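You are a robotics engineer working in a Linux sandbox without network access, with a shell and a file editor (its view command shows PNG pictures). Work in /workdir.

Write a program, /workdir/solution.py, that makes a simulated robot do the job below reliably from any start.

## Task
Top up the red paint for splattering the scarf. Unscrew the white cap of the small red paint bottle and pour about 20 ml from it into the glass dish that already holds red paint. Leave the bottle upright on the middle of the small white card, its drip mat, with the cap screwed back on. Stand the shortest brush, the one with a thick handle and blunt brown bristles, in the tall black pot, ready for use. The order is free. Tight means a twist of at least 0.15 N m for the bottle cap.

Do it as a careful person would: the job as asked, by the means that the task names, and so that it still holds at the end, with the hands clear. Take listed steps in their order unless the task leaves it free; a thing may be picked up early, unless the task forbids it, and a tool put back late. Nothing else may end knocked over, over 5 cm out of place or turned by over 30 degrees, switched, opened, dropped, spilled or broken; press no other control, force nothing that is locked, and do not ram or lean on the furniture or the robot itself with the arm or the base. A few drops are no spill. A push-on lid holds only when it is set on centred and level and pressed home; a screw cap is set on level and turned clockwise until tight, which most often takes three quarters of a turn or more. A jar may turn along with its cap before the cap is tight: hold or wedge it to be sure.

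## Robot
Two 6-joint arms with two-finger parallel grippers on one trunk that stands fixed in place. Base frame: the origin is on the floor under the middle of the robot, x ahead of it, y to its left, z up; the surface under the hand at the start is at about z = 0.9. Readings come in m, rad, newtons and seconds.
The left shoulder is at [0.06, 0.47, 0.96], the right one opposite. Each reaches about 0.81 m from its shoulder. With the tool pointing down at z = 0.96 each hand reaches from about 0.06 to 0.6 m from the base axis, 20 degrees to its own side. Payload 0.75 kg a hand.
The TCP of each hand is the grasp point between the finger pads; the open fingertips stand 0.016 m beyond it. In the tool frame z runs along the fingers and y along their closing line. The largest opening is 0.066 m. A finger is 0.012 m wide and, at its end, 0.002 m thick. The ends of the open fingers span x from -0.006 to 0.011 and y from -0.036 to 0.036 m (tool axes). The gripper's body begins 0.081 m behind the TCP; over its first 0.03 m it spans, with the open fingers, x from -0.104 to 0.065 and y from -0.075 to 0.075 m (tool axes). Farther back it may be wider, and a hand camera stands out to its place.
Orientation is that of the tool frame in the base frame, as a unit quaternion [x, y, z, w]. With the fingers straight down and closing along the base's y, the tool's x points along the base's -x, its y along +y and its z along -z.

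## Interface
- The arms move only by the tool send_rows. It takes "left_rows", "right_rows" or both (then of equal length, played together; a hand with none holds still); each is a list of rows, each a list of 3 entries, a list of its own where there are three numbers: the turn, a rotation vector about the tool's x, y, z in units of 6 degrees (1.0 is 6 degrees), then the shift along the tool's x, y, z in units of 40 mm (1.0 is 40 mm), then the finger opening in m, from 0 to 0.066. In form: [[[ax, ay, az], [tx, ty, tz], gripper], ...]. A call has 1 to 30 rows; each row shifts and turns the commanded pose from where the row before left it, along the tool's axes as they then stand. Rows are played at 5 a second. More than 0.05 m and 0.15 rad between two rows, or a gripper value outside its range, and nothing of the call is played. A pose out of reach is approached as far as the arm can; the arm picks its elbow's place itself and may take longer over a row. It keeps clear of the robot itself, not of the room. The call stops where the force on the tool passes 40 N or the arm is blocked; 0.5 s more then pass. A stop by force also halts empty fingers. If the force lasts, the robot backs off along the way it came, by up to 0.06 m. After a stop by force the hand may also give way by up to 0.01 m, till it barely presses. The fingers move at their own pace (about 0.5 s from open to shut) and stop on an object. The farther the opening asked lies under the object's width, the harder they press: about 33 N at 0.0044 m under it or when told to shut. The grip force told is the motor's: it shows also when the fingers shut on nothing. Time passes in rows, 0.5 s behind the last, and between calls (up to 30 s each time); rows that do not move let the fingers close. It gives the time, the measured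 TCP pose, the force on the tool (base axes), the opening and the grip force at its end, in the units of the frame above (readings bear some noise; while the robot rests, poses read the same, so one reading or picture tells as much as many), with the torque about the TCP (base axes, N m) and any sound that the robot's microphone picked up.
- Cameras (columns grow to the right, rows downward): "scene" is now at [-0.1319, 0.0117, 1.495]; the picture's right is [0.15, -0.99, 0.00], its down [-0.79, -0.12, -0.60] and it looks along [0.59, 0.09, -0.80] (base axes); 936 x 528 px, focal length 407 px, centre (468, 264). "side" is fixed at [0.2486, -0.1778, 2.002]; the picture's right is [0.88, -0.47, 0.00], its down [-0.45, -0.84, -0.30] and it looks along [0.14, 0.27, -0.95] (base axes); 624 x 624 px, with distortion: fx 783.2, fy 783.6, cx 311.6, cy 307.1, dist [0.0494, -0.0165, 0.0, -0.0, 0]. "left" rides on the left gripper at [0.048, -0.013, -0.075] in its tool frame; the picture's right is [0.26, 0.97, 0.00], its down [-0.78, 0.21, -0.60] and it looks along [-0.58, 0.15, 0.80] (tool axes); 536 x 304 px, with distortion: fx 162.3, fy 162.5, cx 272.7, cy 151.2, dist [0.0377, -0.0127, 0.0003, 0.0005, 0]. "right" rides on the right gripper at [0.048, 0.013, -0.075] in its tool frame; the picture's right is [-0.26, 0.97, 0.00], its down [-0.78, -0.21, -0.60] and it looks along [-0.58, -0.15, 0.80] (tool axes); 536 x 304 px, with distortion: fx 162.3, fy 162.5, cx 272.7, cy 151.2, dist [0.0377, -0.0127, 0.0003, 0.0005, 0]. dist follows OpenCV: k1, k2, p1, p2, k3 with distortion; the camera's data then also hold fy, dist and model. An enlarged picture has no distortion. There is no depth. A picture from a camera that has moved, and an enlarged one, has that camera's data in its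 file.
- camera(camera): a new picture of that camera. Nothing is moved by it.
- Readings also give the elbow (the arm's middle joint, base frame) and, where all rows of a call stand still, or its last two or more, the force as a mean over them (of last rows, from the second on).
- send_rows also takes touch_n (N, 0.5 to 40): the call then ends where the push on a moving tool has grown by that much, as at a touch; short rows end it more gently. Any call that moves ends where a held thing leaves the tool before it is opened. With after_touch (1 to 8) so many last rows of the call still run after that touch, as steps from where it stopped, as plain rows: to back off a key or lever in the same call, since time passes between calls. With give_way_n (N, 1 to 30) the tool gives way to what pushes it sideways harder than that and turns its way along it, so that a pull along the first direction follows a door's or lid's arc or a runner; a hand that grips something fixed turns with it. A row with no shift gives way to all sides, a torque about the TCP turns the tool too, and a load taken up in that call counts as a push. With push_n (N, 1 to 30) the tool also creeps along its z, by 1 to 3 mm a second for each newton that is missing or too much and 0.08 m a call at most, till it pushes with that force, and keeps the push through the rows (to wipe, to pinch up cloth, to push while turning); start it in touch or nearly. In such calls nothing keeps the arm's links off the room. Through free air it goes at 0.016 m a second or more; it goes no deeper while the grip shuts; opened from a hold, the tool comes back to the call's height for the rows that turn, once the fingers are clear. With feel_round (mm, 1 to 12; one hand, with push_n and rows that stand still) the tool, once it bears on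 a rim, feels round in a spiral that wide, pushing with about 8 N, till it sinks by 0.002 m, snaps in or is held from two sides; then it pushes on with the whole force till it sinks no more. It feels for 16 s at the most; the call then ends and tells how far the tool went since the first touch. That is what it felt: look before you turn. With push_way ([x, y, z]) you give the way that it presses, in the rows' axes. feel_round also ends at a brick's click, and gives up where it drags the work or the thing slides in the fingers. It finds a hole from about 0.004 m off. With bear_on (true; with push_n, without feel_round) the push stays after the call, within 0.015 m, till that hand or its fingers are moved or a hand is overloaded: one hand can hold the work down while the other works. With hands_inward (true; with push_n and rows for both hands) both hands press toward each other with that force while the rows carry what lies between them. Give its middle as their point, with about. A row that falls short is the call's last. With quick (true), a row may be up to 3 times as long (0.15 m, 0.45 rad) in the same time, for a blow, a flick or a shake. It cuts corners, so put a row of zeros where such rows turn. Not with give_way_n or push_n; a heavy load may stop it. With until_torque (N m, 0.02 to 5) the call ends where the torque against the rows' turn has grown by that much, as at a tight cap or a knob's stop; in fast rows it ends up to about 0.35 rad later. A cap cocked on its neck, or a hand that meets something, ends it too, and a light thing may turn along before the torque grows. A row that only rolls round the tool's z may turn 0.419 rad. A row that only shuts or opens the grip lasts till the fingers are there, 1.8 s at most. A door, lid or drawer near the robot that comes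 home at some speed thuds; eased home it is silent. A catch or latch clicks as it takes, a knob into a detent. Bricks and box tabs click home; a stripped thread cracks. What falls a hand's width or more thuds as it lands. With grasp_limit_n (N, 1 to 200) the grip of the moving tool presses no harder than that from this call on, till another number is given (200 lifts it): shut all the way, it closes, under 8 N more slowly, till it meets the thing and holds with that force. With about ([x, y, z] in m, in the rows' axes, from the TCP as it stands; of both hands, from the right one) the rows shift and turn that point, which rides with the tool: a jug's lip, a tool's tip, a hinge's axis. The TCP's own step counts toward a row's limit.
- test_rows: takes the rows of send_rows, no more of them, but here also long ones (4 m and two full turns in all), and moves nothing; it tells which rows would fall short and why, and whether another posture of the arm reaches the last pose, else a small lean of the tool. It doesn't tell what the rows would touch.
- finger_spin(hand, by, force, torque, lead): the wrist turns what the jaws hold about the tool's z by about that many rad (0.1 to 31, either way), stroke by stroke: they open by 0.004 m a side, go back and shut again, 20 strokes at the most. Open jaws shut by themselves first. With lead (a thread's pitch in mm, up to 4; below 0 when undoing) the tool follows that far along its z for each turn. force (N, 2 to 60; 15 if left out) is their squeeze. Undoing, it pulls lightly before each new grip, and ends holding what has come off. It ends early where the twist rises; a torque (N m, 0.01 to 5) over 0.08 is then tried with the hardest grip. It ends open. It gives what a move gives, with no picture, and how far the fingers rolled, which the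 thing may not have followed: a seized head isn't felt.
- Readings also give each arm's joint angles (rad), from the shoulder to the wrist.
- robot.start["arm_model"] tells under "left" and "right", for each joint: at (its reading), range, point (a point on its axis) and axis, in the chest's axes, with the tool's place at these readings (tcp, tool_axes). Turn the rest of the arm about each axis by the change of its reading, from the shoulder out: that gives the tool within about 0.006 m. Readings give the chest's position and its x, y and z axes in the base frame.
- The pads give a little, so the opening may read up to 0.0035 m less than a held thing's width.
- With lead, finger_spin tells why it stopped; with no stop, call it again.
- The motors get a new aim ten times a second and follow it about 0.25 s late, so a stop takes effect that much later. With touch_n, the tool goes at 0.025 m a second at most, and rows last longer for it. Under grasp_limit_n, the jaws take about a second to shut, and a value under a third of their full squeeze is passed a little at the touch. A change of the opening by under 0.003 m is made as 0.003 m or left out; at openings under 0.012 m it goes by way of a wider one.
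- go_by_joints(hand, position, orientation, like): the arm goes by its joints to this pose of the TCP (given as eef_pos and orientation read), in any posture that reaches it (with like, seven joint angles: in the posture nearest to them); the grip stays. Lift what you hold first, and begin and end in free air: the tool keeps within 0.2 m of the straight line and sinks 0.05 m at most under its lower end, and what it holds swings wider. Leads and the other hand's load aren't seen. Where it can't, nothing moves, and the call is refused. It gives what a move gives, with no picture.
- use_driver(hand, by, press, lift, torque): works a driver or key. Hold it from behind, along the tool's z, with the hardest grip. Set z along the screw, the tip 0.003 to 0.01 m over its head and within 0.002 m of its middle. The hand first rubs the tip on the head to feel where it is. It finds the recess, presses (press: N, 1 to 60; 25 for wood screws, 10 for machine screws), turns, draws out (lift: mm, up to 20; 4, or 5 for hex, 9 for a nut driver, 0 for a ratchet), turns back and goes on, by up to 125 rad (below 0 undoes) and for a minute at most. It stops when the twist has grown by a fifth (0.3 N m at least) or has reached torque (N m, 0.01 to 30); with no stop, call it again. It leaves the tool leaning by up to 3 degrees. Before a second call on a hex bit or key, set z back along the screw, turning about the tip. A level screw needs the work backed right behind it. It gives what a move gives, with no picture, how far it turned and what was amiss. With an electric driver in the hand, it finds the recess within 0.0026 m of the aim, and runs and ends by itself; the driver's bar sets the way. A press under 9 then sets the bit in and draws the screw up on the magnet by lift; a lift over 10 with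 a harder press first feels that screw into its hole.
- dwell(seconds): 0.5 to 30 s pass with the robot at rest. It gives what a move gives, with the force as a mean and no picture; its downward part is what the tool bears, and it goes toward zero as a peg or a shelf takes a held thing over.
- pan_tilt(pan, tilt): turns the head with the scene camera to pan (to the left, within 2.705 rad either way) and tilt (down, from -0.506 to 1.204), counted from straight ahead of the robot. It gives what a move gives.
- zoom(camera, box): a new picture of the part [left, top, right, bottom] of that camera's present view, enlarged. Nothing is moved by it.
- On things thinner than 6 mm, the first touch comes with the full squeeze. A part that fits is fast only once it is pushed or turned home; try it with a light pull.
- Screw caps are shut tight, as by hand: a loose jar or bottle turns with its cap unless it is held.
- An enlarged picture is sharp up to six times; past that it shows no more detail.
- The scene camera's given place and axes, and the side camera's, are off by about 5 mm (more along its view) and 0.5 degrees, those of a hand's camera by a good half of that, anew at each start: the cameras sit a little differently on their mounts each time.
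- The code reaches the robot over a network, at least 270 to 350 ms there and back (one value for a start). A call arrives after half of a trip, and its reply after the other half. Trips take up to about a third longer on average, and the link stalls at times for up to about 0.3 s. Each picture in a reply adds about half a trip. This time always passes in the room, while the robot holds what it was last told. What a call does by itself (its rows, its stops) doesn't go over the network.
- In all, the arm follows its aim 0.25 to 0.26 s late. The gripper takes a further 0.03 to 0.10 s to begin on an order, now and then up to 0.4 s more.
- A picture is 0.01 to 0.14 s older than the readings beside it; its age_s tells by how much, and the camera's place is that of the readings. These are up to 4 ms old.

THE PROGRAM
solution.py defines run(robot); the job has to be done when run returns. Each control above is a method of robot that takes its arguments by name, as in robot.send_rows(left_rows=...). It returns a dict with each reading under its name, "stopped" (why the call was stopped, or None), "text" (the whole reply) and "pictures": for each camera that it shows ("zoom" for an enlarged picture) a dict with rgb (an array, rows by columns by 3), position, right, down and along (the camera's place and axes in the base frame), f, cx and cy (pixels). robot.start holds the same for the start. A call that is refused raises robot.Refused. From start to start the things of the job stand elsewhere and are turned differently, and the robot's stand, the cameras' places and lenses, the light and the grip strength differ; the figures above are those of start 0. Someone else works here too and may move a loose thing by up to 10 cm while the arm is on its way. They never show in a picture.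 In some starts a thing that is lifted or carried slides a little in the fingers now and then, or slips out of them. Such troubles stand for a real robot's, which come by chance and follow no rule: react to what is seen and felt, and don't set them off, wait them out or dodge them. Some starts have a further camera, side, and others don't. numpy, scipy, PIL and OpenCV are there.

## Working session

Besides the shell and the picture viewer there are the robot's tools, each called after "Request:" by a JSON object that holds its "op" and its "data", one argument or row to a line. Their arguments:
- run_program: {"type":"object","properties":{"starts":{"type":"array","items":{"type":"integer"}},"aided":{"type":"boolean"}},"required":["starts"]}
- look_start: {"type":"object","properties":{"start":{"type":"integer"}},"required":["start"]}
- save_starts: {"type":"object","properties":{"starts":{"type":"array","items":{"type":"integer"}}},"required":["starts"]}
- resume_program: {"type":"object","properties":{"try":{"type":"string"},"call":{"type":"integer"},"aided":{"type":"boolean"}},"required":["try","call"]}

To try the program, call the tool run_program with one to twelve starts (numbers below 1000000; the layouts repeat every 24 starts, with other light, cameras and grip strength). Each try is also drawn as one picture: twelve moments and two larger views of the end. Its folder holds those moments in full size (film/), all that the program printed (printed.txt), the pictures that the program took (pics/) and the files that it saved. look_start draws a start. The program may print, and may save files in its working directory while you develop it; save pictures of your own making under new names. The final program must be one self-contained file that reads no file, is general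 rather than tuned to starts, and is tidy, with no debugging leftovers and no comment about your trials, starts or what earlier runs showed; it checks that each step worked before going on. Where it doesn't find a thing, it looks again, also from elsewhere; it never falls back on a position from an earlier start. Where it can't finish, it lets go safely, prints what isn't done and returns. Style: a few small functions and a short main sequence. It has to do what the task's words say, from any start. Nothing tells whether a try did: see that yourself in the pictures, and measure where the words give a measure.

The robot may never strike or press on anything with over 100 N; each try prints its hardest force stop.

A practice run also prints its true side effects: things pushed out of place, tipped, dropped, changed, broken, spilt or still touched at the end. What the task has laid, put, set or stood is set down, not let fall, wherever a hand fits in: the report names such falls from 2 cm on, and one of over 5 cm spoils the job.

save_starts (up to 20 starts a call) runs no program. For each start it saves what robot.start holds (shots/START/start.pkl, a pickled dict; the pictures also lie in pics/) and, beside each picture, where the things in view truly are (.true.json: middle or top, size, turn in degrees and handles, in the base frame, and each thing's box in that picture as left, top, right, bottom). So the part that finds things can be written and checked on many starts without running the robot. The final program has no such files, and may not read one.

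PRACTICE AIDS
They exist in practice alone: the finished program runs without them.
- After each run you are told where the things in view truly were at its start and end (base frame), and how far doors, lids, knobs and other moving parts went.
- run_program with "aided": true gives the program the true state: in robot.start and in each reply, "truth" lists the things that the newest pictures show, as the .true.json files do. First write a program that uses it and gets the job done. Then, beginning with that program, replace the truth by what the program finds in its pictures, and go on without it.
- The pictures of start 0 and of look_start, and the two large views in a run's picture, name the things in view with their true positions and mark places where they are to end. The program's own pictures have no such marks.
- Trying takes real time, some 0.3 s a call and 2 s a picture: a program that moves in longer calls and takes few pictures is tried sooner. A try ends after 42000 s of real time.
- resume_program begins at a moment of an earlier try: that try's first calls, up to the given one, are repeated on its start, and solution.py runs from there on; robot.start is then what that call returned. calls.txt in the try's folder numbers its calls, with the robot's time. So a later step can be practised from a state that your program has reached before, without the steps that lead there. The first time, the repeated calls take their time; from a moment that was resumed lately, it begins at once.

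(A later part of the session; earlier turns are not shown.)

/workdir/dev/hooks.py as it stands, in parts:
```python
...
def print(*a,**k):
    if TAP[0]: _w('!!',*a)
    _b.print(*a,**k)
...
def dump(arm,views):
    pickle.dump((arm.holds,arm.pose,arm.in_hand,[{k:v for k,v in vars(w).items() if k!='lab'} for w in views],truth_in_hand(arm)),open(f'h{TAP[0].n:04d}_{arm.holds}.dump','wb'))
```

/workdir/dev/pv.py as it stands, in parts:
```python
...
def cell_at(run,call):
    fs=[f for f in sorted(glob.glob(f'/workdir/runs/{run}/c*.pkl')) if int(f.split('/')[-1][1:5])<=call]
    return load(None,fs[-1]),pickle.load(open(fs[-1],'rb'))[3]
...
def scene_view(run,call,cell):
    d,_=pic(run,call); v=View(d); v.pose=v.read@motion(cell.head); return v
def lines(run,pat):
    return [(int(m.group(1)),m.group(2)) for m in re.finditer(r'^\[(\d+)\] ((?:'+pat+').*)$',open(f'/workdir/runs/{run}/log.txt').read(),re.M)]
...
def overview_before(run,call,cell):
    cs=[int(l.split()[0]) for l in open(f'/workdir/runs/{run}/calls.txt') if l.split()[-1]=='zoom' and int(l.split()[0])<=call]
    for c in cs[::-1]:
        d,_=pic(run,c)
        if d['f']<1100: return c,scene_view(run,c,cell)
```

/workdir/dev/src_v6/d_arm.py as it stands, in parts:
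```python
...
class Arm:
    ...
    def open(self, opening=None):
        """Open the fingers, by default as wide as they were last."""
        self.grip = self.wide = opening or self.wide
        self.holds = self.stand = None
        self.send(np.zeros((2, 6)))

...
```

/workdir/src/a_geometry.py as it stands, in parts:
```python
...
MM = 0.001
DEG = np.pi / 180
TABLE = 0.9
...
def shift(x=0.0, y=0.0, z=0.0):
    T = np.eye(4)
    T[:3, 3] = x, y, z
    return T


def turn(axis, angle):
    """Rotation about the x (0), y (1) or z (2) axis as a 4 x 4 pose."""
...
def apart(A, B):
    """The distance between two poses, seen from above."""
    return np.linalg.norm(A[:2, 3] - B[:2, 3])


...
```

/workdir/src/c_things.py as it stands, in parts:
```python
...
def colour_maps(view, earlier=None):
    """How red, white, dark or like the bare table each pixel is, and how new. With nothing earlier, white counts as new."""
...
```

```bash
cd /workdir; cat src/i_cap.py src/j_pour.py src/k_main.py
```

```text
# ---------------------------------------------------------------- the cap

SEAT, CAP_MIDDLE = shift(z=0.0769), shift(z=0.008)
THREAD_PITCH, STROKE_END, LONG_STROKE_END, TIGHT = 0.0033, 2.65, 2.9, 0.22


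def straight_down(arm, point, roll):
    """The joint angles at which the tool points down at the point, with the last joint at this angle, or None."""
    found = [q for spin in (0, np.pi) for q in arm.postures(tool_pose(point, spin, np.pi / 2)) if abs(q[3]) < 1.5]
    return np.r_[found[0][:5], roll] if found else None


def over_bottle(cell, height, roll):
    q = straight_down(cell.right, cell.places["bottle"][:3, 3] + UP * (CAP_GRIP + height), roll)
    if q is None:
        raise Trouble("the right hand cannot get over the bottle")
    return q


def regrip_cap(cell, angle):
    """Let go of the cap, roll back to the angle and take hold again, centring on it by sight."""
    arm = cell.right
    arm.open(0.044)
    arm.roll(angle, rate=0.25)
    cell.places["bottle"] = shift(*arm.pose[:2, 3], TABLE)
    close_on(cell, arm, "bottle", shift(z=CAP_GRIP) @ shift(*-arm.pose[:3, 3]) @ arm.pose, "cap")
    arm.in_hand = arm.in_hand @ SEAT


def unscrew(arm):
    while arm.q[5] > 0.15 - LONG_STROKE_END:
        before = arm.q[5]
        if arm.roll(-LONG_STROKE_END, THREAD_PITCH) or arm.q[5] > before - 0.05:
            raise Trouble("the cap does not turn")


def cap_gap(cell):
    """See by all three cameras where the bottle and the cap are in the hands. Gives the cap's height over its seat."""
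    left, right = cell.arms
    views = [cell.snapshot(left), cell.snapshot(right), cell.zoom(left.pose[:3, 3] + UP * 0.06, 0.05)][::-1]
    left.check_hold()
    right.check_hold()
    spread, pivots = [0.004, 0.004, 0.004, 0.03, 0.03, 1e-6], (SEAT @ CAP_MIDDLE, CAP_MIDDLE)
    poses, held = fit_poses(views, [(OUTLINES["open bottle"], left.thing, spread, pivots[0]),
                                    (OUTLINES["cap"], right.thing, spread, pivots[1])], 16)
    log("pair", held, (poses[1] @ pivots[1] - poses[0] @ pivots[0])[:3, 3] / MM, poses[0][:3, 2], poses[1][:3, 2], poses[0][2, 3])  #D
    if min(held) < 0.38:
        raise Trouble("the cap and the bottle's neck cannot be made out")
    left.in_hand = inv(left.pose) @ upright(poses[0], poses[0] @ pivots[0]) @ inv(pivots[0])
    right.in_hand = inv(right.pose) @ poses[1]
    return (right.thing - left.thing @ SEAT)[2, 3]


def lift_cap(cell):
    """Try the cap with a short pull and, if the bottle stays behind, lift it off. Tells whether it came."""
    left, right = cell.arms
    start, level = right.pose, left.pose[2, 3]
    right.line(above(start, 0.01), 0.003, 0.004)
    log("pull", (left.pose[2, 3] - level) / MM, (right.pose - start)[2, 3] / MM)  #D
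    if (right.pose - start)[2, 3] - (left.pose[2, 3] - level) < 0.005:
        right.line(start, 0.003, 2 * MM)
        return False
    right.line(above(start, 0.032), 0.005, 2 * MM)
    right.holds, cell.shapes["bottle"] = "cap", "open bottle"
    if cap_gap(cell) < 0.02:
        raise Trouble("the cap is not clear of the neck")
    return True


def take_cap_off(cell):
    """Grasp the cap of the held bottle and turn it till it comes off."""
    arm = cell.right
    cell.places["bottle"] = shift(*cell.left.thing[:2, 3], TABLE)
    q = over_bottle(cell, 0.07, LONG_STROKE_END)
    grasp(cell, arm, "bottle", [arm.pose_at(q), above(arm.pose_at(q), -0.07)], q, "cap")
    arm.in_hand = arm.in_hand @ SEAT
    for _ in range(3):
        unscrew(arm)
        if lift_cap(cell):
            return
        regrip_cap(cell, LONG_STROKE_END)
    raise Trouble("the cap does not come off")


def raise_cap(cell):
    """Lift the held cap straight up till it is well above the bottle's neck."""
    cell.right.line(above(cell.right.pose, TABLE + 0.127 - cell.right.thing[2, 3]), 0.006, 0.01)


def plan_cap_spot(cell):
    """The way down to a free part of the table, out of the bottle's way, and the joint angles at its top."""
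    arm, plans = cell.right, [NO_WAY]
    for x, y in product((0.06, 0.1), (0.2, 0.25, 0.3, 0.35, 0.4)):
        q = straight_down(arm, cell.near_edge(x, cell.spot[1, 3] - y)[:3, 3] + UP * 0.13, -STROKE_END)
        if q is not None:
            score, way, _ = best_way(cell, arm, [[arm.pose_at(q), above(arm.pose_at(q), -0.1)]], ["table"], q)
            plans.append((score * (1 + 0.2 * y), way, q))
    return require(max(plans, key=first_item), "take the cap aside")


def hold_cap_aside(cell):
    """If the held cap is near the bottle, take it away and hold it low over the table."""
    if cell.right.holds == "cap" and apart(cell.right.pose, cell.spot) < 0.12:
        way, q = plan_cap_spot(cell)
        raise_cap(cell)
        cell.travel(cell.right, q, ["bottle"])
        cell.right.line(way[1])


def put_cap_down(cell):
    hold_cap_aside(cell)
    put_down(cell, cell.right, shift(*plan_cap_spot(cell)[0][1][:2, 3], TABLE))


def pick_cap_up(cell):
    """Find the cap on the table and take it from straight above."""
    cell.park(cell.right)
    survey(cell, "cap")
    grips = [tool_pose(cell.places["cap"][:3, 3] + UP * 0.018, spin, np.pi / 2) for spin in np.arange(0, 360, 30) * DEG]
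    ways = [[behind(T, 0.07), T, above(T, LIFT)] for T in grips]
    way, q = require(best_way(cell, cell.right, ways, ["cap", "table"], opening=JAWS["cap"][0]), "take the cap")
    pick_up(cell, cell.right, "cap", way, q)
    del cell.places["cap"]


def hold_cap_square(cell):
    """Have the cap in the right hand, square and deep enough between the fingers, if need be by way of the table."""
    arm = cell.right
    if arm.holds:
        follow_slide(cell, arm)
        if angle_between(arm.in_hand[:3, 2], -UP) > 5 * DEG or abs(arm.in_hand[0, 3]) > 0.006 or arm.in_hand[2, 3] > 0.024:
            put_cap_down(cell)
    if not arm.holds:
        pick_cap_up(cell)


def open_bottle(cell):
    """Leave the bottle open in the left hand."""
    if not cell.left.holds:
        hold_bottle(cell)
    elif not cell.right.holds and not lifted(cell.left):
        neck = apply(shift(*cell.left.thing[:3, 3]), grid(-9, [-3, 0, 3], [82, 86]))
        cell.shapes["bottle"] = "open bottle" if redness(cell.overview(), neck).mean() > 0.5 else "bottle"
        regrip_bottle(cell)
    if cell.looks("bottle") == "bottle":
        take_cap_off(cell)


def lower_cap(cell):
    """Lower the cap level onto the neck, centring it by sight and, where it catches, by feel. Tells whether it got to the thread."""
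    left, right = cell.arms
    cell.travel(right, over_bottle(cell, 0.05, -STROKE_END), ["bottle"])
    for gap in (0.042, 0.034):
        right.line(right.tool_for(above(upright(right.thing, left.thing @ SEAT), gap)), 0.005, 1.5 * MM)
        cap_gap(cell)
    for gap, press in np.array([(25, 12), (11, 8), (2, 13)]) * MM:
        right.sink(shift(*(above(left.thing @ SEAT, gap) - right.thing)[:3, 3]) @ right.pose, 0.0013, press)
        if cap_gap(cell) > gap + 0.005:
            right.send(np.zeros((10, 6)), push_n=6, feel_round=3)
            if cap_gap(cell) > 0.007:
                return False
    return True


def set_cap_on(cell):
    for _ in range(6):
        hold_cap_square(cell)
        raise_cap(cell)
        if lower_cap(cell):
            cell.right.holds, cell.shapes["bottle"] = None, "bottle"
            return
        raise_cap(cell)
    raise Trouble("the cap does not go onto the neck")


def tighten(cell):
    """Turn the cap clockwise till it resists, and a little further. Gives the angle that it took."""
    arm, turned = cell.right, 0
    for _ in range(8):
        if arm.q[5] > STROKE_END - 0.2:
            regrip_cap(cell, 0.2 - STROKE_END)
        before = arm.q[5]
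        stopped = arm.roll(STROKE_END, THREAD_PITCH, until_torque=TIGHT)
        turned += arm.q[5] - before
        if stopped:
            arm.roll(arm.q[5] + 0.2, rate=0.03)
        log("tighten", turned, arm.torque, bool(stopped))  #D
        if stopped and arm.torque > TIGHT:
            return turned
    raise Trouble("the cap does not get tight")


def close_bottle(cell):
    """Screw the cap back on. One that binds early is cocked, and one that stays high is not home."""
    open_bottle(cell)
    hold_cap_aside(cell)
    regrip_bottle(cell)
    set_cap_on(cell)
    if tighten(cell) < 3.8 or cap_gap(cell) > 0.012:
        raise Trouble("the cap went on crooked")
    let_go(cell.right)
# ---------------------------------------------------------------- pouring

LIP = shift(0.01, 0, 0.094)
DISH_RADIUS, WANTED = 0.0313, 20.0
ML_PER_M, ML_PER_DEGREE = np.pi * DISH_RADIUS**2 * 1e6, 2.5


def pour_pose(dish, heading, lean, tilt):
    """The bottle with its lip over the dish, its x axis along the heading, then tilted towards heading + lean."""
    height = np.interp(tilt / DEG, [0, 45, 60, 70, 80, 100], [160, 108, 84, 71, 63, 60]) * MM
    return shift(*dish[:3, 3]) @ turn(2, heading + lean) @ shift(-0.006, 0, height) @ turn(1, tilt) @ inv(LIP) @ turn(2, -lean)


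def far_wall(view, dish, heights):
    """Points on the far side of the dish's inner wall, by height and direction."""
    away = np.arctan2(*(dish - view.pose)[1::-1, 3]) + np.linspace(-50, 50, 41) * DEG
    ring = DISH_RADIUS * np.stack([np.cos(away), np.sin(away), 0 * away], 1)
    return dish[:3, 3] + ring + heights[:, None, None] * UP


def paint_level(cell):
    """The height of the paint in the dish: the lowest edge that runs all along the far wall."""
    view = cell.zoom(cell.places["dish"][:3, 3] + UP * 0.02, 0.04)
    dish, held = fit_on_table(view, "dish", cell.places["dish"], 20)
    heights = np.arange(8, 33, 0.1) * MM
    wall = sample(view.lab, view.project(far_wall(view, dish, heights)))
    edge = np.minimum(np.linalg.norm(wall[10:] - wall[:-10], axis=2), 15).mean(1)
    peaks = [i for i in range(8, len(edge) - 8) if edge[i] > 4.5 and edge[i] == edge[i - 8:i + 9].max()]
    log("level", held, [(heights[i + 5] / MM, edge[i]) for i in peaks])  #D
    if held < 0.55 or not peaks or apart(dish, cell.places["dish"]) > 0.004:
        raise Trouble("the paint in the dish cannot be seen where it was")
    near = slice(peaks[0] - 8, peaks[0] + 9)
    return np.average(heights[5:][near], weights=np.maximum(edge[near] - 0.6 * edge[peaks[0]], 0))


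def hides_dish(cell, q):
    """Whether the left arm at these joint angles is between the head and the dish."""
    view = copy(cell.camera)
    view.blockers = carry(inv(view.pose), cell.left.balls(q)) + [0, 0, 0, 0.015]
    return view.hidden(apply(inv(view.pose) @ cell.places["dish"], circle(34, 30, 16))).any()


def plan_pour(cell):
    """The tool's pose for a tilt of the bottle over the dish, and an upright pose beside it that leaves the dish in view.

    Rolling the wrist is preferred, as the bottle can swivel between the pads only across such a tilt.
    """
    arm, dish = cell.left, cell.places["dish"]
    facing = turn(2, -np.arctan2(*arm.in_hand[2, 1::-1]))
    plans = []
    for heading, lean in product(np.arange(-60, 31, 15) * DEG, np.array([-70, -55, -30, 0, 30, 55, 70]) * DEG):
        def tilted(tilt, heading=heading, lean=lean):
            return arm.tool_for(pour_pose(dish, heading, lean, tilt) @ facing)
        way = [arm.pose] + [tilted(tilt * DEG) for tilt in (0, 25, 45, 60, 80, 105)]
        plans.append((best_way(cell, arm, [way], ["bottle"], arm.q)[0] * (1 - 0.1 * abs(heading) - 0.6 * np.cos(lean)), tilted))
    for score, tilted in sorted(plans, key=first_item, reverse=True)[:16]:
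        sides = [shift(x, y) @ tilted(0) for y in (-0.1, 0.1, -0.14, 0.14, 0.18) for x in (-0.04, 0)]
        sides = [T for T in sides if not any(hides_dish(cell, q) for q in arm.postures(T))]
        aside, way, _ = best_way(cell, arm, [[arm.pose, T, tilted(0)] for T in sides], ["bottle"], arm.q)
        log("pour plan", score, aside, np.array(tilted.__defaults__) / DEG)  #D
        if min(score, aside) > 0.003:
            return tilted, way[1]
    raise Trouble("there is no room to pour")


def ready_to_pour(cell):
    """Whether the left hand's camera shows paint under the bottle, and the bottle where it was in the fingers.

    Both were seen to be right a moment ago, so what looks amiss twice running is put down to the light.
    """
    arm = cell.left
    view = cell.snapshot(arm)
    arm.check_hold()
    view.blockers = np.vstack([view.blockers, carry(inv(view.pose) @ arm.thing, BOTTLE_BALLS + [0, 0, 0, 3 * MM])])
    paint = apply(cell.places["dish"], np.vstack([circle(radius, z) for radius in (12, 24) for z in (4, 8)]))
    paint = paint[view.inside(view.project(paint)) & ~view.hidden(apply(inv(view.pose), paint))]
    slide, before = base_slide(arm, view), cell.amiss
    cell.amiss = len(paint) > 8 and redness(view, paint).mean() < 0.3, slide is None or abs(slide) > 0.005
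    log("ready", len(paint), len(paint) and redness(view, paint).mean(), slide, cell.amiss)  #D
    return not any(cell.amiss) or cell.amiss == before


def pour_portion(cell, tilted, aside, tilt):
    """Tilt the bottle this far over the dish for a moment and bring it back upright beside it."""
    arm = cell.left
    try:
        arm.trace(between(arm.pose, tilted(0), 0.015, 0.06) + [tilted(a) for a in np.linspace(5, 45, 9) * DEG])
        if ready_to_pour(cell):
            cell.tilt = tilt
            angles = np.r_[np.linspace(45 * DEG, tilt - 11 * DEG, 10)[1:], tilt - np.array([8, 5, 3, 1.5, 0.5, 0]) * DEG]
            arm.trace([tilted(a) for a in angles])
            arm.wait(1.5)
            log("tilt", cell.tilt / DEG, twist(inv(tilted(cell.tilt)) @ arm.pose) / MM, truth("paint bottle"))  #D
    finally:
        angles = np.linspace(angle_between(arm.thing[:3, 2], UP), 0, 16)[1:]
        arm.trace([tilted(a) for a in angles] + between(tilted(0), aside, 0.015, 0.06))


def pour_portions(cell):
    """Pour at growing tilts, reading the dish's level in between. Tells whether enough is in, not if the bottle has slid."""
    arm = cell.left
    arm.line(above(arm.stand, POUR_LIFT), 0.015, 0.01)
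    survey(cell, "dish")
    tilted, aside = plan_pour(cell)
    arm.line(aside, 0.015, 0.01)
    missing, cell.amiss = np.inf, None
    while True:
        level = paint_level(cell)
        cell.first_level = cell.first_level or level
        before, missing = missing, WANTED - (level - cell.first_level) * ML_PER_M
        log("poured", WANTED - missing)  #D
        if missing < 2:
            return True
        if cell.tilt > 115 * DEG:
            raise Trouble("the bottle gives no more paint")
        if not follow_base(cell):
            return False
        further = np.clip((missing - 0.5) / ML_PER_DEGREE, 1.5 if before - missing < 0.5 else 0, 6) * DEG
        pour_portion(cell, tilted, aside, cell.tilt + further)


def pour(cell):
    """Pour the wanted amount into the dish, taking the bottle afresh whenever it has slid in the fingers."""
    open_bottle(cell)
    hold_cap_aside(cell)
    for _ in range(10):
        if pour_portions(cell):
            return
        regrip_bottle(cell)
        cell.tilt -= 3 * DEG
    raise Trouble("the bottle keeps sliding in the fingers")
# ---------------------------------------------------------------- the job

def withdraw(cell, arm):
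    """Open an empty hand, draw it back from what it is near and park it."""
    if not arm.grip or cell.room(arm)(arm.q) < 0.01:
        with suppress(Trouble):
            let_go(arm)
    cell.park(arm)


def recover(cell):
    """After a mishap, put a carried brush or bottle back and get empty hands out of the way."""
    for arm in cell.arms[::-1]:
        with suppress(Trouble):
            arm.wait()
            arm.check_hold()
        with suppress(Trouble, cell.robot.Refused):
            if arm.holds and arm.holds != "cap" and arm.stand is None:
                put_down(cell, arm, cell.places[kind(arm.holds)], look=False)
            if not arm.holds:
                withdraw(cell, arm)


def free_hands(cell):
    """Set down the cap, if it is still held, and the bottle, and take the hands away."""
    if cell.right.holds == "cap":
        put_cap_down(cell)
    withdraw(cell, cell.right)
    if cell.left.stand is not None:
        stand_held_bottle(cell)
    withdraw(cell, cell.left)


def attempt(cell, step, tries=5):
    """Do a step, recovering from mishaps in between. Tells whether it worked."""
    if skip(step):  #D
        return True  #D
    for _ in range(tries):
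        try:
            save(cell, step)  #D
            step(cell)
            return True
        except (Trouble, cell.robot.Refused) as trouble:
            print(f"{step.__name__}: {trouble}")
            recover(cell)
    return False


def run(robot):
    robot = Tap(robot)  #D
    cell = Cell(robot)
    cell = resumed(cell)  #D
    ready = attempt(cell, prepare)
    brush = ready and attempt(cell, stand_brush)
    cell.loose.remove("brush")
    opened = ready and attempt(cell, open_bottle)
    poured = opened and attempt(cell, pour)
    closed = opened and attempt(cell, close_bottle)
    clear = attempt(cell, free_hands)
    placed = ready and clear and (closed or not opened) and attempt(cell, place_bottle)
    results = {"standing the brush in the pot": brush, "pouring the paint": poured, "screwing the cap back on": closed,
               "standing the bottle on the card": placed, "taking the hands clear": clear}
    undone = [what for what, done in results.items() if not done]
    print("Not done: " + ", ".join(undone) if undone else "The job is done.")
```

```bash
cd /workdir; cat dev/pv.py dev/t39.py dev/hooks.py dev/ed.py dev/core.py dev/off.py
```

```text
"""views rebuilt from a run's saved pictures"""
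from core import *
import json,glob,re
def pic(run,call):
    cs=[int(l.split()[0]) for l in open(f'/workdir/runs/{run}/calls.txt') if l.split()[-1] in('camera','zoom')]
    fs=sorted([f for f in glob.glob(f'/workdir/runs/{run}/pics/*.png') if not f.split('/')[-1].startswith('000')],key=lambda f:int(f.split('/')[-1].split('_')[0]))
    first=min(int(f.split('/')[-1][1:5]) for f in glob.glob(f'/workdir/runs/{run}/c0*.pkl')); cs=[c for c in cs if c>first]
    assert len(cs)>=len(fs),(len(cs),len(fs))
    f=fs[cs.index(call)]; d=json.load(open(f[:-4]+'.json'))
    d={k:(np.array(v) if isinstance(v,list) else v) for k,v in d.items()}; d['rgb']=cv2.imread(f)[...,::-1].copy(); return d,f.split('_')[-1][:-4]
def cell_at(run,call):
    fs=[f for f in sorted(glob.glob(f'/workdir/runs/{run}/c*.pkl')) if int(f.split('/')[-1][1:5])<=call]
    return load(None,fs[-1]),pickle.load(open(fs[-1],'rb'))[3]
def mount(hand):
    s=pickle.load(open('/workdir/shots/0/start.pkl','rb')); R=shift(*s[hand+'_eef_pos']); R[:3,:3]=Rotation.from_quat(s[hand+'_orientation']).as_matrix()
    return inv(R)@View(s['pictures'][hand]).read
def mount_of(run,hand):
    s=pickle.load(open(f'/workdir/shots/{run.split("start")[1]}/start.pkl','rb')); R=shift(*s[hand+'_eef_pos']); R[:3,:3]=Rotation.from_quat(s[hand+'_orientation']).as_matrix()
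    return inv(R)@View(s['pictures'][hand]).read
def hand_view(run,call,cell,opening):
    d,hand=pic(run,call); v=View(d); arm=getattr(cell,hand)
    arm.read=v.read@inv(mount_of(run,hand)); arm.q=min(postures(hand,arm.read,0),key=lambda q:abs(q[3])); arm.opening=opening; arm.holds=None
    v.pose=arm.camera_pose(arm.q,v.read,arm.error)
    v.blockers=carry(inv(v.pose),arm.balls())+[0,0,0,2*MM]; v.blockers=v.blockers[v.blockers[:,2]>v.blockers[:,3]+5*MM]
    return v,arm
def scene_view(run,call,cell):
    d,_=pic(run,call); v=View(d); v.pose=v.read@motion(cell.head); return v
def lines(run,pat):
    return [(int(m.group(1)),m.group(2)) for m in re.finditer(r'^\[(\d+)\] ((?:'+pat+').*)$',open(f'/workdir/runs/{run}/log.txt').read(),re.M)]
def overlay(v,outline,pose,size=400,text=''):
    pts,px,nr=expected_edges(v,outline,inv(v.pose)@pose); im=v.rgb[...,::-1].copy()
    if len(px):
        e,ok=nearest_edges(v,px,nr,3); hit=ok&(np.linalg.norm(e-px,axis=1)<1.5)
        for a,h in zip(px,hit): cv2.circle(im,tuple(np.round(a*8).astype(int)),10,(0,255,0) if h else (255,0,255),-1,cv2.LINE_AA,3)
    c=(px.min(0)+px.max(0))/2 if len(px) else v.size/2; h=int(min(max(100,np.ptp(px,axis=0).max()*.7 if len(px) else 999),v.size[1]/2))
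    c=np.clip(c,h,v.size-h).astype(int)
    im=cv2.resize(im[c[1]-h:c[1]+h,c[0]-h:c[0]+h],(size,size),interpolation=cv2.INTER_AREA); cv2.putText(im,text,(5,20),0,.6,(0,255,255),2); return im
def show(ims,cols=4):
    while len(ims)%cols: ims.append(0*ims[0])
    cv2.imwrite('/workdir/dev/m.png',np.vstack([np.hstack(ims[i:i+cols]) for i in range(0,len(ims),cols)]))
def overview_before(run,call,cell):
    cs=[int(l.split()[0]) for l in open(f'/workdir/runs/{run}/calls.txt') if l.split()[-1]=='zoom' and int(l.split()[0])<=call]
    for c in cs[::-1]:
        d,_=pic(run,c)
        if d['f']<1100: return c,scene_view(run,c,cell)
"""card candidates and fits on the overviews of finished runs"""
from pv import *
import sys
from multiprocessing import Pool
VAR={'old':PROBES['card'],
'new':[("white", 1, grid([-59, -51, -20, 20, 51, 59], [-40, -32, 0, 32, 40], 0)),
       ("white", 0, np.vstack([grid([-45, 0, 45], [-58, -50, 50, 58], 0), grid([-77, -69, 69, 77], [-34, 0, 34], 0)]))],
'new2':[("white", 1, grid([-59, -51, 51, 59], [-36, -18, 0, 18, 36], 0)),("white", 1, grid([-50, -25, 0, 25, 50], [-40, -32, 32, 40], 0)),
       ("white", 0, np.vstack([grid([-45, 0, 45], [-58, -50, 50, 58], 0), grid([-77, -69, 69, 77], [-34, 0, 34], 0)]))]}
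def one(run):
    out=[]
    try:
        L=lines(run,'search card')
        cell,truth=cell_at(run,9999); t=truth['blank gift card']
        for c,txt in L[1:]:
            try: oc,v=overview_before(run,c,cell)
            except Exception as e: continue
            maps=colour_maps(v); inset = apply(inv(cell.places["table edge"]), WORK_AREA)[:, 0]
            places = WORK_AREA[(inset > -0.02) & (inset < FARTHEST)]
            row=[]
            for k,p in VAR.items():
                PROBES['card']=p; cs=candidates(v,maps,'card',places,2); s,g=cs[0]
                row+=[s,np.hypot(*(g[:2,3]-t['centre'][:2]))/MM,abs((np.degrees(np.arctan2(g[1,0],g[0,0]))-t['yaw']+90)%180-90),cs[1][0]]
            out.append((run,c,row,txt))
    except Exception as e: print(run,repr(e))
    return out
runs=sorted(p.split('/')[-1] for n in sys.argv[1:] for p in glob.glob(f'/workdir/runs/{n}_start*'))
R=sum(Pool(8).map(one,runs),[])
A=np.array([r[2] for r in R]); print(len(A))
for q in (0,5,50,95,100): print(q,np.percentile(A,q,axis=0))
for r in R:
    if max(r[2][1::4])>8: print(r[0],r[1],np.array(r[2]),r[3])
import pickle, time as _time
np.set_printoptions(precision=2, suppress=True, linewidth=170, legacy='1.25')
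NM={'card':'blank gift card','pot':'brush pot','dish':'red paint dish','bottle':'paint bottle','brush':'stencil brush'}
TAP=[None]; SKETCH=[True]
def _f(a):
    if isinstance(a,float) or isinstance(a,np.floating): return f'{a:.4g}'
    if isinstance(a,np.ndarray): return np.array2string(a,precision=3 if abs(a).max()<1.01 else 1)
    if isinstance(a,(list,tuple)): return '['+' '.join(_f(b) for b in a)+']'
    return str(a)
import builtins as _b
def _w(*a):
    if not TAP[0]: return _b.print(*a)
    with open('log.txt','a') as f: _b.print(*a,file=f)
def log(*a): _w(f'[{TAP[0].n if TAP[0] else 0}]',*map(_f,a))
def print(*a,**k):
    if TAP[0]: _w('!!',*a)
    _b.print(*a,**k)
def truth(name):
    t=TAP[0].truth.get(name); return t and (t['centre'],t['yaw'],t['tilt'])
def sketch(sightings,x):
    if not (TAP[0] and SKETCH[0]): return
    views=[]
    for v,_,_ in sightings:
        if not any(v is w for w in views): views.append(v)
    ims=[]
    for v in views:
        px=np.vstack([expected_edges(v,o,p(x))[1] for w,o,p in sightings if w is v])
        im=v.rgb[...,::-1].copy()
        for a in px: cv2.circle(im,tuple(np.round(a*8).astype(int)),9,(0,255,0),-1,cv2.LINE_AA,3)
        c=(px.min(0)+px.max(0))/2 if len(px) else v.size/2; h=int(min(max(150,np.ptp(px,axis=0).max()*.65 if len(px) else 999),v.size[1]/2))
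        c=np.clip(c,h,v.size-h).astype(int)
        ims.append(cv2.resize(im[c[1]-h:c[1]+h,c[0]-h:c[0]+h],(330,330),interpolation=cv2.INTER_AREA))
    TAP[0].k+=1; cv2.imwrite(f'fit_{TAP[0].n:04d}_{TAP[0].k:03d}.jpg',np.hstack(ims))
class Tap:
    """counts calls, keeps the newest truth"""
    def __init__(s,robot,n=0): s._r=robot; s.n=n; s.k=0; s.start=robot.start; s.Refused=robot.Refused; s.truth={}; s.last=None; s._t(robot.start); TAP[0]=s
    def _t(s,r):
        seen=set()
        for t in r.get('truth',[]):
            if t['name'] not in seen: s.truth[t['name']]=t; seen.add(t['name'])
    def __getattr__(s,k):
        if k.startswith('_'): raise AttributeError(k)
        f=getattr(s._r,k)
        def g(**kw):
            s.n+=1; r=f(**kw); s._t(r)
            if 'time_s' in r and 'left_opening' in r: s.last=r
            if r.get('stopped'): _w(f'[{s.n}] {k} STOPPED:',str(r['stopped'])[:200])
            for key in r:
                if 'sound' in key or 'heard' in key: _w(f'[{s.n}] SOUND',key,r[key])
            return r
        return g
RESUME=[None]; FIRST=[None]; INJECT={}
def skip(step):
    if FIRST[0] and step.__name__!=FIRST[0]: return True
    FIRST[0]=None; return False
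def resumed(cell):
    if not RESUME[0]: return cell
    FIRST[0]=RESUME[0].split('/')[-1][6:-4]
    cell=load(cell.robot._r,RESUME[0])
    if 'brush' not in cell.loose: cell.loose.append('brush')
    return cell
def truth_in_hand(arm):
    t=TAP[0].truth.get({**NM,'cap':'bottle cap'}.get(kind(arm.holds or 'x')))
    return t and ('true',apply(inv(arm.pose),np.array(t['centre']))/MM,t['tilt'])
def save(cell,step):
    r=cell.robot; name=f'c{r.n:04d}_{step.__name__}'
    d={k:v for k,v in vars(cell).items() if k not in('robot','left','right','arms')}
    arms=[{k:v for k,v in vars(a).items() if k not in('robot','twin')} for a in cell.arms]
    d['camera']=cell.camera and vars(cell.camera); d['earlier']=cell.earlier and vars(cell.earlier)
    pickle.dump((d,arms,r.n,r.truth),open(name+'.pkl','wb'))
    _w('==',name,'call',r.n,'t',r.last and r.last['time_s'])
def load(robot,path):
    d,arms,n,truth=pickle.load(open(path,'rb'))
    r=None
    if robot is not None: r=Tap(robot,n); r.truth={**truth,**r.truth}
    cell=Cell.__new__(Cell); vars(cell).update(d); cell.robot=r; old='shapes' not in d
    for k in('camera','earlier'):
        v=None
        if d.get(k): v=View.__new__(View); vars(v).update(d[k])
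        setattr(cell,k,v)
    cell.left,cell.right=cell.arms=Arm.__new__(Arm),Arm.__new__(Arm)
    for a,v,t in zip(cell.arms,arms,cell.arms[::-1]): vars(a).update(v); a.robot=r; a.twin=t
    if old:
        cell.shapes={'bottle':'open bottle'} if d.get('uncapped') else {}; cell.spot=cell.places.get('bottle'); cell.grip=cell.left.in_hand
        for a in cell.arms:
            a.width=a.opening; a.stand=None
            if a.holds=='body': a.holds='bottle'; a.stand=d['hold']
    return cell

TRAIL=[]
def trail_text():
    t=' '.join(f'({a:.1f} {b:.1f} {c:.1f})' for a,b,c in TRAIL[-7:]); n=len(TRAIL); TRAIL.clear(); return f'n={n} '+t
def dump(arm,views):
    pickle.dump((arm.holds,arm.pose,arm.in_hand,[{k:v for k,v in vars(w).items() if k!='lab'} for w in views],truth_in_hand(arm)),open(f'h{TAP[0].n:04d}_{arm.holds}.dump','wb'))
def edit(p,*pairs):
    p='/workdir/src/'+p; s=open(p).read()
    for a,b in zip(pairs[::2],pairs[1::2]):
        assert s.count(a)==1,(p,s.count(a),a)
        s=s.replace(a,b)
    open(p,'w').write(s)
def func(p,name,new,indent=''):
    """replace the function (or method) with this name"""
    import re
    p='/workdir/src/'+p; s=open(p).read()
    m=re.search(r'^'+indent+'def '+name+r'\(.*?(?=^'+(indent+r'(?:def |@)|^\S' if indent else r'(?:def |class |#|[A-Z][A-Z_, ]* = )')+r'|\Z)',s,re.M|re.S)
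    tail='\n\n' if indent else '\n\n\n'
    s=s[:m.start()]+(new.strip('\n')+tail if new.strip() else '')+s[m.end():]
    open(p,'w').write(s.rstrip('\n')+'\n')
import glob as _g
for _f in sorted(_g.glob('/workdir/src/*.py'))+['/workdir/dev/hooks.py']:
    exec(compile(open(_f).read(), _f, 'exec'))
"""offline cells from saved starts, with true places"""
from core import *
import json,glob
class Dummy:
    def __init__(s,n): s.start=pickle.load(open(f'/workdir/shots/{n}/start.pkl','rb'))
def offline(n):
    r=Dummy(n); cell=Cell(r)
    things={}
    for f in glob.glob(f'/workdir/shots/{n}/pics/*.true.json'):
        for t in json.load(open(f))['things']: things.setdefault(t['name'],[]).append(t)
    card=things['blank gift card'][0]['centre']
    for k,v in NM.items():
        t=min(things[v],key=lambda t:np.hypot(t['centre'][0]-card[0],t['centre'][1]-card[1]))
        cell.places[k]=shift(*t['centre'][:2],TABLE)@turn(2,t['yaw']*DEG*(k in('brush','card')))
    cell.places['table edge']=shift(card[0]-.185,0,TABLE)
    bx,by=cell.places['bottle'][:2,3]
    cell.clutter=np.array([[bx+.173,by+.105,.045,1.07],[bx+.13,by-.162,.035,1.07],[bx+.21,by-.175,.035,1.07],[bx+.26,by+.03,.02,1.07]])
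    for a in cell.arms:
        a.q=min(a.postures(tool_pose([0.25, -0.5 * SIGN[a.hand], 1.16], 0, np.pi / 2)), key=lambda q: abs(q[3])); a.read=links(a.hand,a.q)[2]
    v=View(r.start['pictures']['scene']); cell.camera=v
    return cell
```

```bash
cd /workdir; cut -c1-170 runs/047_start105/log.txt | head -90; cat > dev/t44.py <<'E'
from pv import *
ims=[]
for run,call in (('047_start105',6),('040_start33',6)):
    cell,truth=cell_at(run,0)
    v=scene_view(run,call,cell)
    maps=colour_maps(v)
    ims.append(np.hstack([v.rgb[...,::-1],cv2.cvtColor((maps['white']*255).astype(np.uint8),cv2.COLOR_GRAY2BGR)]))
cv2.imwrite('/workdir/dev/m.png',np.vstack(ims))
E
cd dev; python t44.py
```

```text
== c0000_prepare call 0 t None
[13] search table edge 0.9151 [ 0.332 -0.214]
[14] search card 0.6797 [ 0.516 -0.144]
[15] search pot 0.8021 [ 0.575 -0.346]
[16] search dish 0.5355 [0.557 0.044]
[17] search bottle 0.7944 [ 0.592 -0.154]
[23] search brush 0.4516 [ 0.651 -0.157]
[77] search table edge 0.9488 [ 0.338 -0.226]
[78] search card 0.8181 [ 0.524 -0.142]
[80] search pot 0.7784 [ 0.582 -0.346]
[81] search dish 0.8884 [0.568 0.047]
[82] search bottle 0.8488 [ 0.602 -0.153]
[89] search brush 0.4191 [0.631 0.439]
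[89] calibrated 0.866 [0.01505 0.09687 0.05576 0.06472]
== c0089_stand_brush call 89 t 184.0
[92] search pot 0.7784 [ 0.582 -0.347]
[93] in pot [ 3.2  6.8 16.  17.5 18.  18.5]
[96] search table edge 0.9413 [ 0.338 -0.226]
[97] search card 0.8179 [ 0.524 -0.142]
[99] search pot 0.7717 [ 0.582 -0.347]
[100] search dish 0.8862 [0.568 0.047]
[101] search bottle 0.8293 [ 0.602 -0.153]
[106] search brush 0.33 None
[117] search brush 0.3326 [ 0.671 -0.177]
[119] lying plans brush 0 0
!! stand_brush: there is no room to take the brush
== c0121_stand_brush call 121 t 236.0
[124] search pot 0.7918 [ 0.582 -0.347]
[125] in pot [ 3.2  6.7 16.1 17.4 18.  18.4]
[129] search table edge 0.943 [ 0.338 -0.226]
[130] search card 0.8024 [ 0.524 -0.142]
[132] search pot 0.7918 [ 0.582 -0.347]
[133] search dish 0.917 [0.568 0.047]
[134] search bottle 0.8344 [ 0.602 -0.153]
[138] search brush 0.4544 [ 0.663 -0.177]
[138] lying plans brush 0 0
!! stand_brush: there is no room to take the brush
== c0140_stand_brush call 140 t 255.9
[143] search pot 0.7516 [ 0.582 -0.347]
[144] in pot [ 3.2  6.7 16.  17.7 18.2 18.6]
[148] search table edge 0.9317 [ 0.338 -0.214]
[149] search card 0.8036 [ 0.524 -0.142]
[151] search pot 0.8052 [ 0.582 -0.347]
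[152] search dish 0.8976 [0.568 0.047]
[153] search bottle 0.8252 [ 0.602 -0.153]
[158] search brush 0.4494 [ 0.671 -0.178]
[158] lying plans brush 0 0
!! stand_brush: there is no room to take the brush
== c0160_stand_brush call 160 t 277.8
[163] search pot 0.7918 [ 0.582 -0.347]
[164] in pot [ 3.3  6.7 16.  17.5 18.1 18.5]
[168] search table edge 0.9371 [ 0.338 -0.214]
[169] search card 0.8005 [ 0.524 -0.142]
[171] search pot 0.8187 [ 0.582 -0.347]
[172] search dish 0.8925 [0.568 0.047]
[173] search bottle 0.8278 [ 0.602 -0.153]
[176] search brush 0.4464 [ 0.67  -0.178]
[176] lying plans brush 0 0
!! stand_brush: there is no room to take the brush
== c0178_stand_brush call 178 t 298.3
[181] search pot 0.7824 [ 0.582 -0.347]
[182] in pot [ 3.3  6.6 16.4 17.5 18.  18.4]
[187] search table edge 0.9374 [ 0.338 -0.214]
[188] search card 0.8041 [ 0.524 -0.142]
[190] search pot 0.8053 [ 0.582 -0.347]
[191] search dish 0.8942 [0.568 0.047]
[192] search bottle 0.8416 [ 0.602 -0.153]
[195] search brush 0.4478 [ 0.671 -0.178]
[195] lying plans brush 0 0
!! stand_brush: there is no room to take the brush
== c0197_open_bottle call 197 t 320.1
[201] search table edge 0.9401 [ 0.338 -0.222]
[202] search card 0.8074 [ 0.524 -0.142]
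[204] search pot 0.7918 [ 0.582 -0.347]
[205] search dish 0.9156 [0.568 0.047]
[206] search bottle 0.8395 [ 0.602 -0.153]
[211] look bottle [[[-0.201 -0.126] 0.8144]]
[216] line right [-0.9 -2.   0.5]
[218] look bottle [[[-0.057  0.034] 0.8571]]
[224] line right [-0.  -0.4 -1.2]
[225] grasp bottle right 0.0293 25.5
[227] line right [ 1.4 -0.5 -7.6]
[230] held bottle [  0.   -0.4   0.4  -5.1 -11.7   4.2] 0.8433 None
[234] held bottle [ 0.2  0.   0.4 -2.6  6.   2.1] 0.8475 None
[238] line right [ 0.95  -0.711  0.032]
[251] sink right 10.31 [-0.263 -0.81  -0.218] n=11 (-0.1 0.4 12.4) (-0.4 0.2 10.5) (0.1 -0.2 7.5) (1.6 -0.8 5.5) (0.2 0.3 2.8) (0.4 0.6 2.7) (0.7 1.2 2.7)
[254] line right [-4.1 -0.4 -3.4]
[260] search table edge 0.9327 [ 0.338 -0.21 ]
[261] search card 0.7885 [ 0.524 -0.142]
[262] search pot 0.8251 [ 0.582 -0.347]
```

View /workdir/dev/m.png

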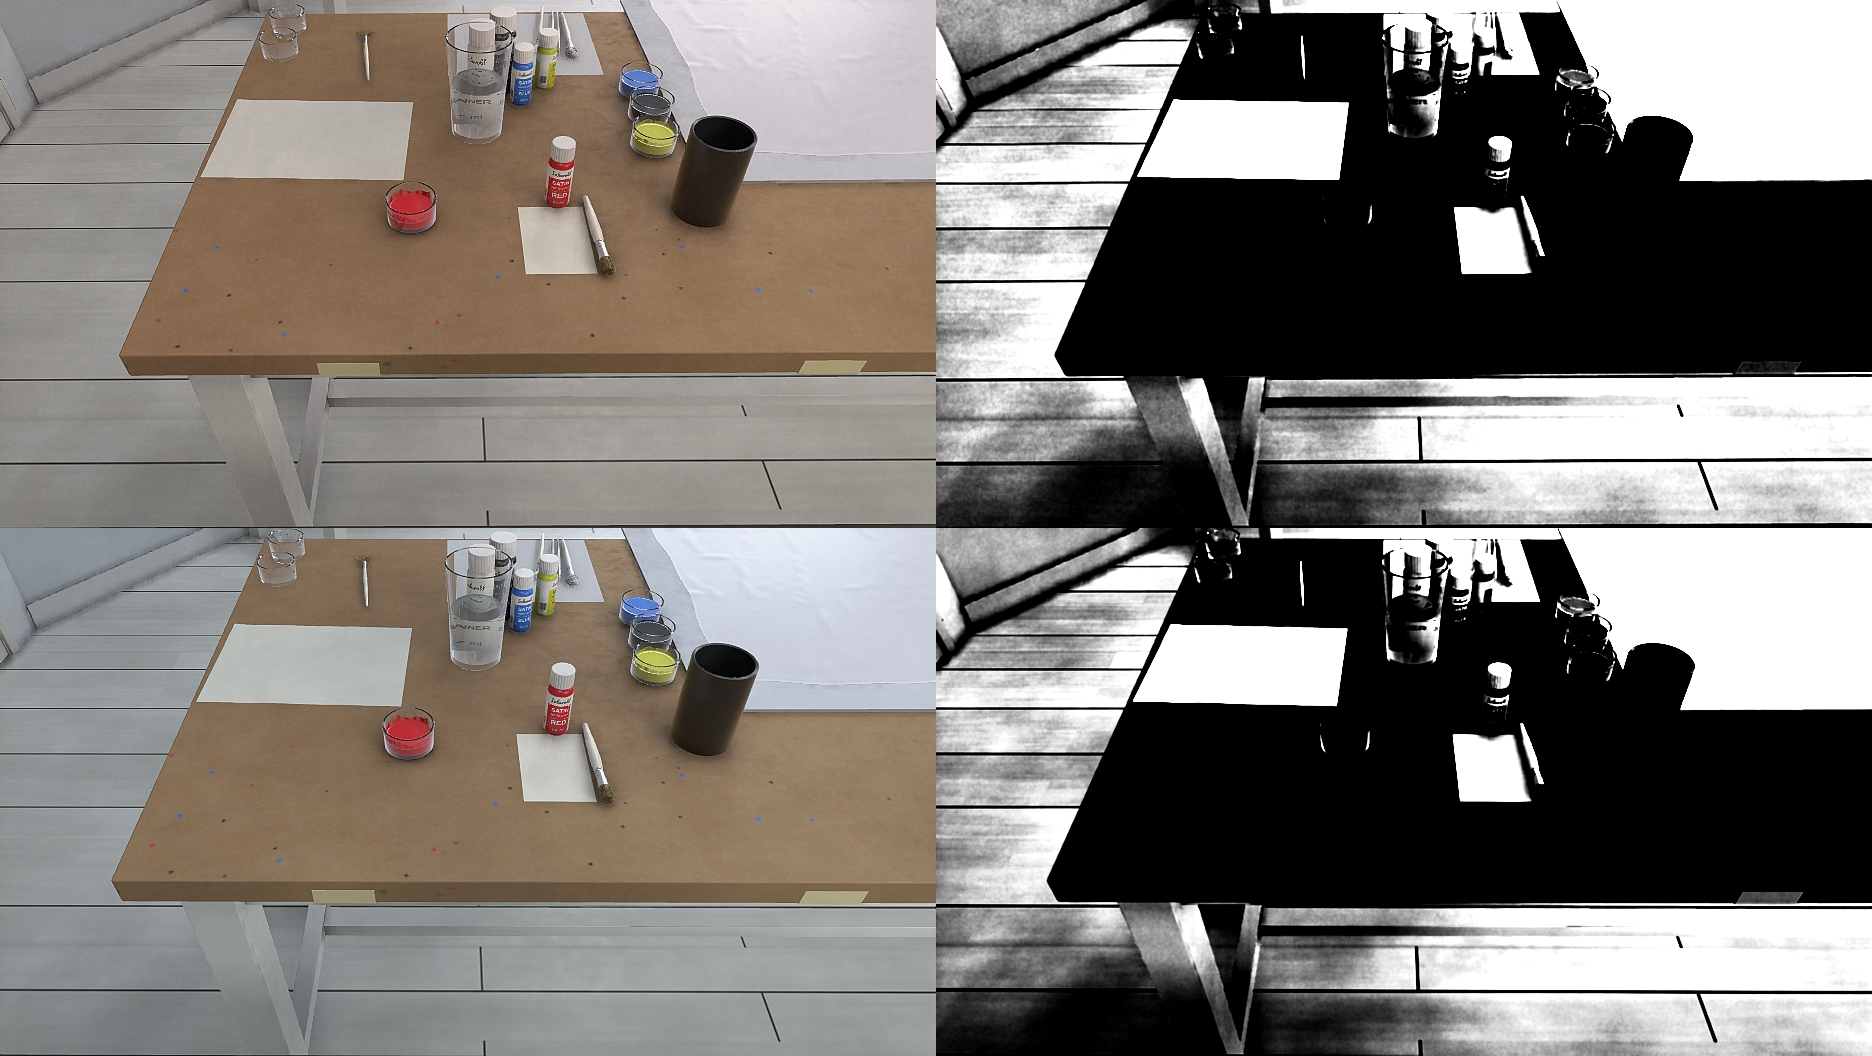

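```bash
cd /workdir; ls runs | sed 's/_start.*//' | uniq -c | tail -22; grep -h "search brush" runs/04[0-7]_start*/log.txt | awk '{print $4}' | sort -n | awk '{a[NR]=$1} END{for(i=1;i<=NR;i++) printf "%s ",substr(a[i],1,4); print ""}'
cat > dev/t45.py <<'E'
"""dataset of overviews with the brush on the table, and its place"""
from pv import *
import sys
out=[]
for run in sorted(p.split('/')[-1] for n in ('036','037','038','039','040','041','042','047') for p in glob.glob(f'/workdir/runs/{n}_start*')):
    try:
        if not glob.glob(f'/workdir/runs/{run}/c0000*.pkl'): continue
        f=sorted(glob.glob(f'/workdir/runs/{run}/c*_stand_brush.pkl'))[0]; n=int(f.split('/')[-1][1:5])
        cell,truth=cell_at(run,n); t=truth.get('stencil brush')
        place=shift(*t['centre'][:2],TABLE)@turn(2,t['yaw']*DEG) if t else cell.places['brush']
        if run=='047_start105': place=shift(.529,-.193,TABLE)@turn(2,-177*DEG)
        for c,txt in lines(run,'search table edge')[:2]:
            oc,v=overview_before(run,c,cell)
            if oc is None: continue
            out.append((run,oc,place,{k:p for k,p in cell.places.items() if k!='brush'},{k:w for k,w in vars(v).items() if k!='lab'}))
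        print(run,place[:2,3],apart(place,cell.places['brush'])/MM)
    except Exception as e: print(run,repr(e))
pickle.dump(out,open('brush_set.pkl','wb')); print(len(out))
E
cd dev; python t45.py
```

```text
      1 026
      1 027
      1 028
      1 029
      1 030
      1 031
     12 032
      1 033
      1 034
      1 035
      1 036
      6 037
      1 038
      1 039
     12 040
      1 041
     12 042
      1 043
      1 044
      1 045
      1 046
     12 047
0.33 0.33 0.33 0.34 0.37 0.41 0.43 0.44 0.44 0.44 0.45 0.45 0.45 0.67 0.73 0.73 0.77 0.78 0.78 0.78 0.78 0.79 0.79 0.79 0.80 0.80 0.80 0.83 0.83 0.83 0.83 0.83 0.83 0.83 0.84 0.84 0.84 0.84 0.84 0.85 0.85 0.85 0.85 0.85 0.85 0.86 0.86 0.86 0.86 0.86 0.86 0.86 0.86 0.86 0.87 0.87 0.87 0.87 0.87 0.87 0.87 0.87 0.87 0.87 0.88 0.88 0.88 0.88 0.88 0.88 0.88 0.88 0.88 0.89 0.89 0.89 0.89 0.89 0.89 0.89 0.89 0.89 0.89 0.89 0.89 0.89 0.89 0.89 0.90 0.90 0.90 0.90 0.90 0.90 0.90 0.91 0.91 0.91 0.91 0.91 0.91 0.91 0.91 0.91 0.91 0.91 0.91 0.91 0.91 0.91 0.91 0.91 0.92 0.92 0.92 0.92 0.92 0.92 0.92 0.92 0.92 0.92 0.92 0.92 0.92 0.92 0.92 0.92 0.93 0.93 0.93 0.93 0.93 0.93 0.93 0.94 0.94 0.94 0.94 0.94 0.95 0.95 0.95 0.95 
037_start24 [0.27 0.1 ] 1.4358994175314772
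037_start25 [ 0.34 -0.23] 1.0047586567484637
037_start26 [0.31 0.02] 2.3394799887464632
037_start27 [ 0.39 -0.1 ] 7.803784513049227
037_start28 [ 0.33 -0.11] 4.980353996399418
037_start29 [ 0.29 -0.13] 1.0838010406901182
040_start30 [ 0.31 -0.01] 4.576458339675106
040_start31 [ 0.37 -0.27] 6.180823072154409
040_start32 [ 0.32 -0.17] 1.816894095565476
040_start33 [ 0.53 -0.19] 1.633417820455764
040_start34 [ 0.31 -0.25] 1.3759606227497732
040_start35 [ 0.32 -0.03] 1.3112110392871483
040_start36 [ 0.38 -0.1 ] 0.6441127538332758
040_start37 [ 0.32 -0.01] 3.0411288439279662
040_start38 [ 0.3  -0.18] 7.291456258681395
040_start39 [ 0.38 -0.29] 6.700074109395178
040_start40 [ 0.32 -0.  ] 0.19183878385405628
040_start41 [ 0.29 -0.09] 6.449650303739031
042_start42 [ 0.31 -0.05] 0.18281794795904624
042_start43 [ 0.41 -0.26] 5.970375351949691
042_start44 [ 0.41 -0.35] 2.1645018370387965
042_start45 [ 0.34 -0.17] 1.9593112692391002
042_start46 [ 0.48 -0.24] 7.171290137459631
042_start47 [ 0.3  -0.12] 2.5639880115222224
042_start48 [0.27 0.1 ] 1.3530128625120796
042_start49 [ 0.34 -0.23] 2.9333420854414696
042_start50 [0.31 0.02] 4.166946016639884
042_start51 [ 0.39 -0.1 ] 6.774322329541285
042_start52 [ 0.33 -0.11] 3.601867705887163
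042_start53 [ 0.29 -0.13] 1.3120276781820537
047_start102 [ 0.3  -0.01] 0.0
047_start103 [ 0.38 -0.26] 0.0
047_start104 [ 0.32 -0.17] 0.0
047_start105 [ 0.53 -0.19] 640.7262846446922
047_start106 [ 0.31 -0.25] 0.0
047_start107 [ 0.32 -0.03] 0.0
047_start108 [ 0.38 -0.11] 0.0
047_start109 [ 0.32 -0.01] 0.0
047_start110 [ 0.31 -0.18] 0.0
047_start111 [ 0.38 -0.29] 0.0
047_start112 [ 0.32 -0.  ] 0.0
047_start113 [ 0.29 -0.08] 0.0
84
```

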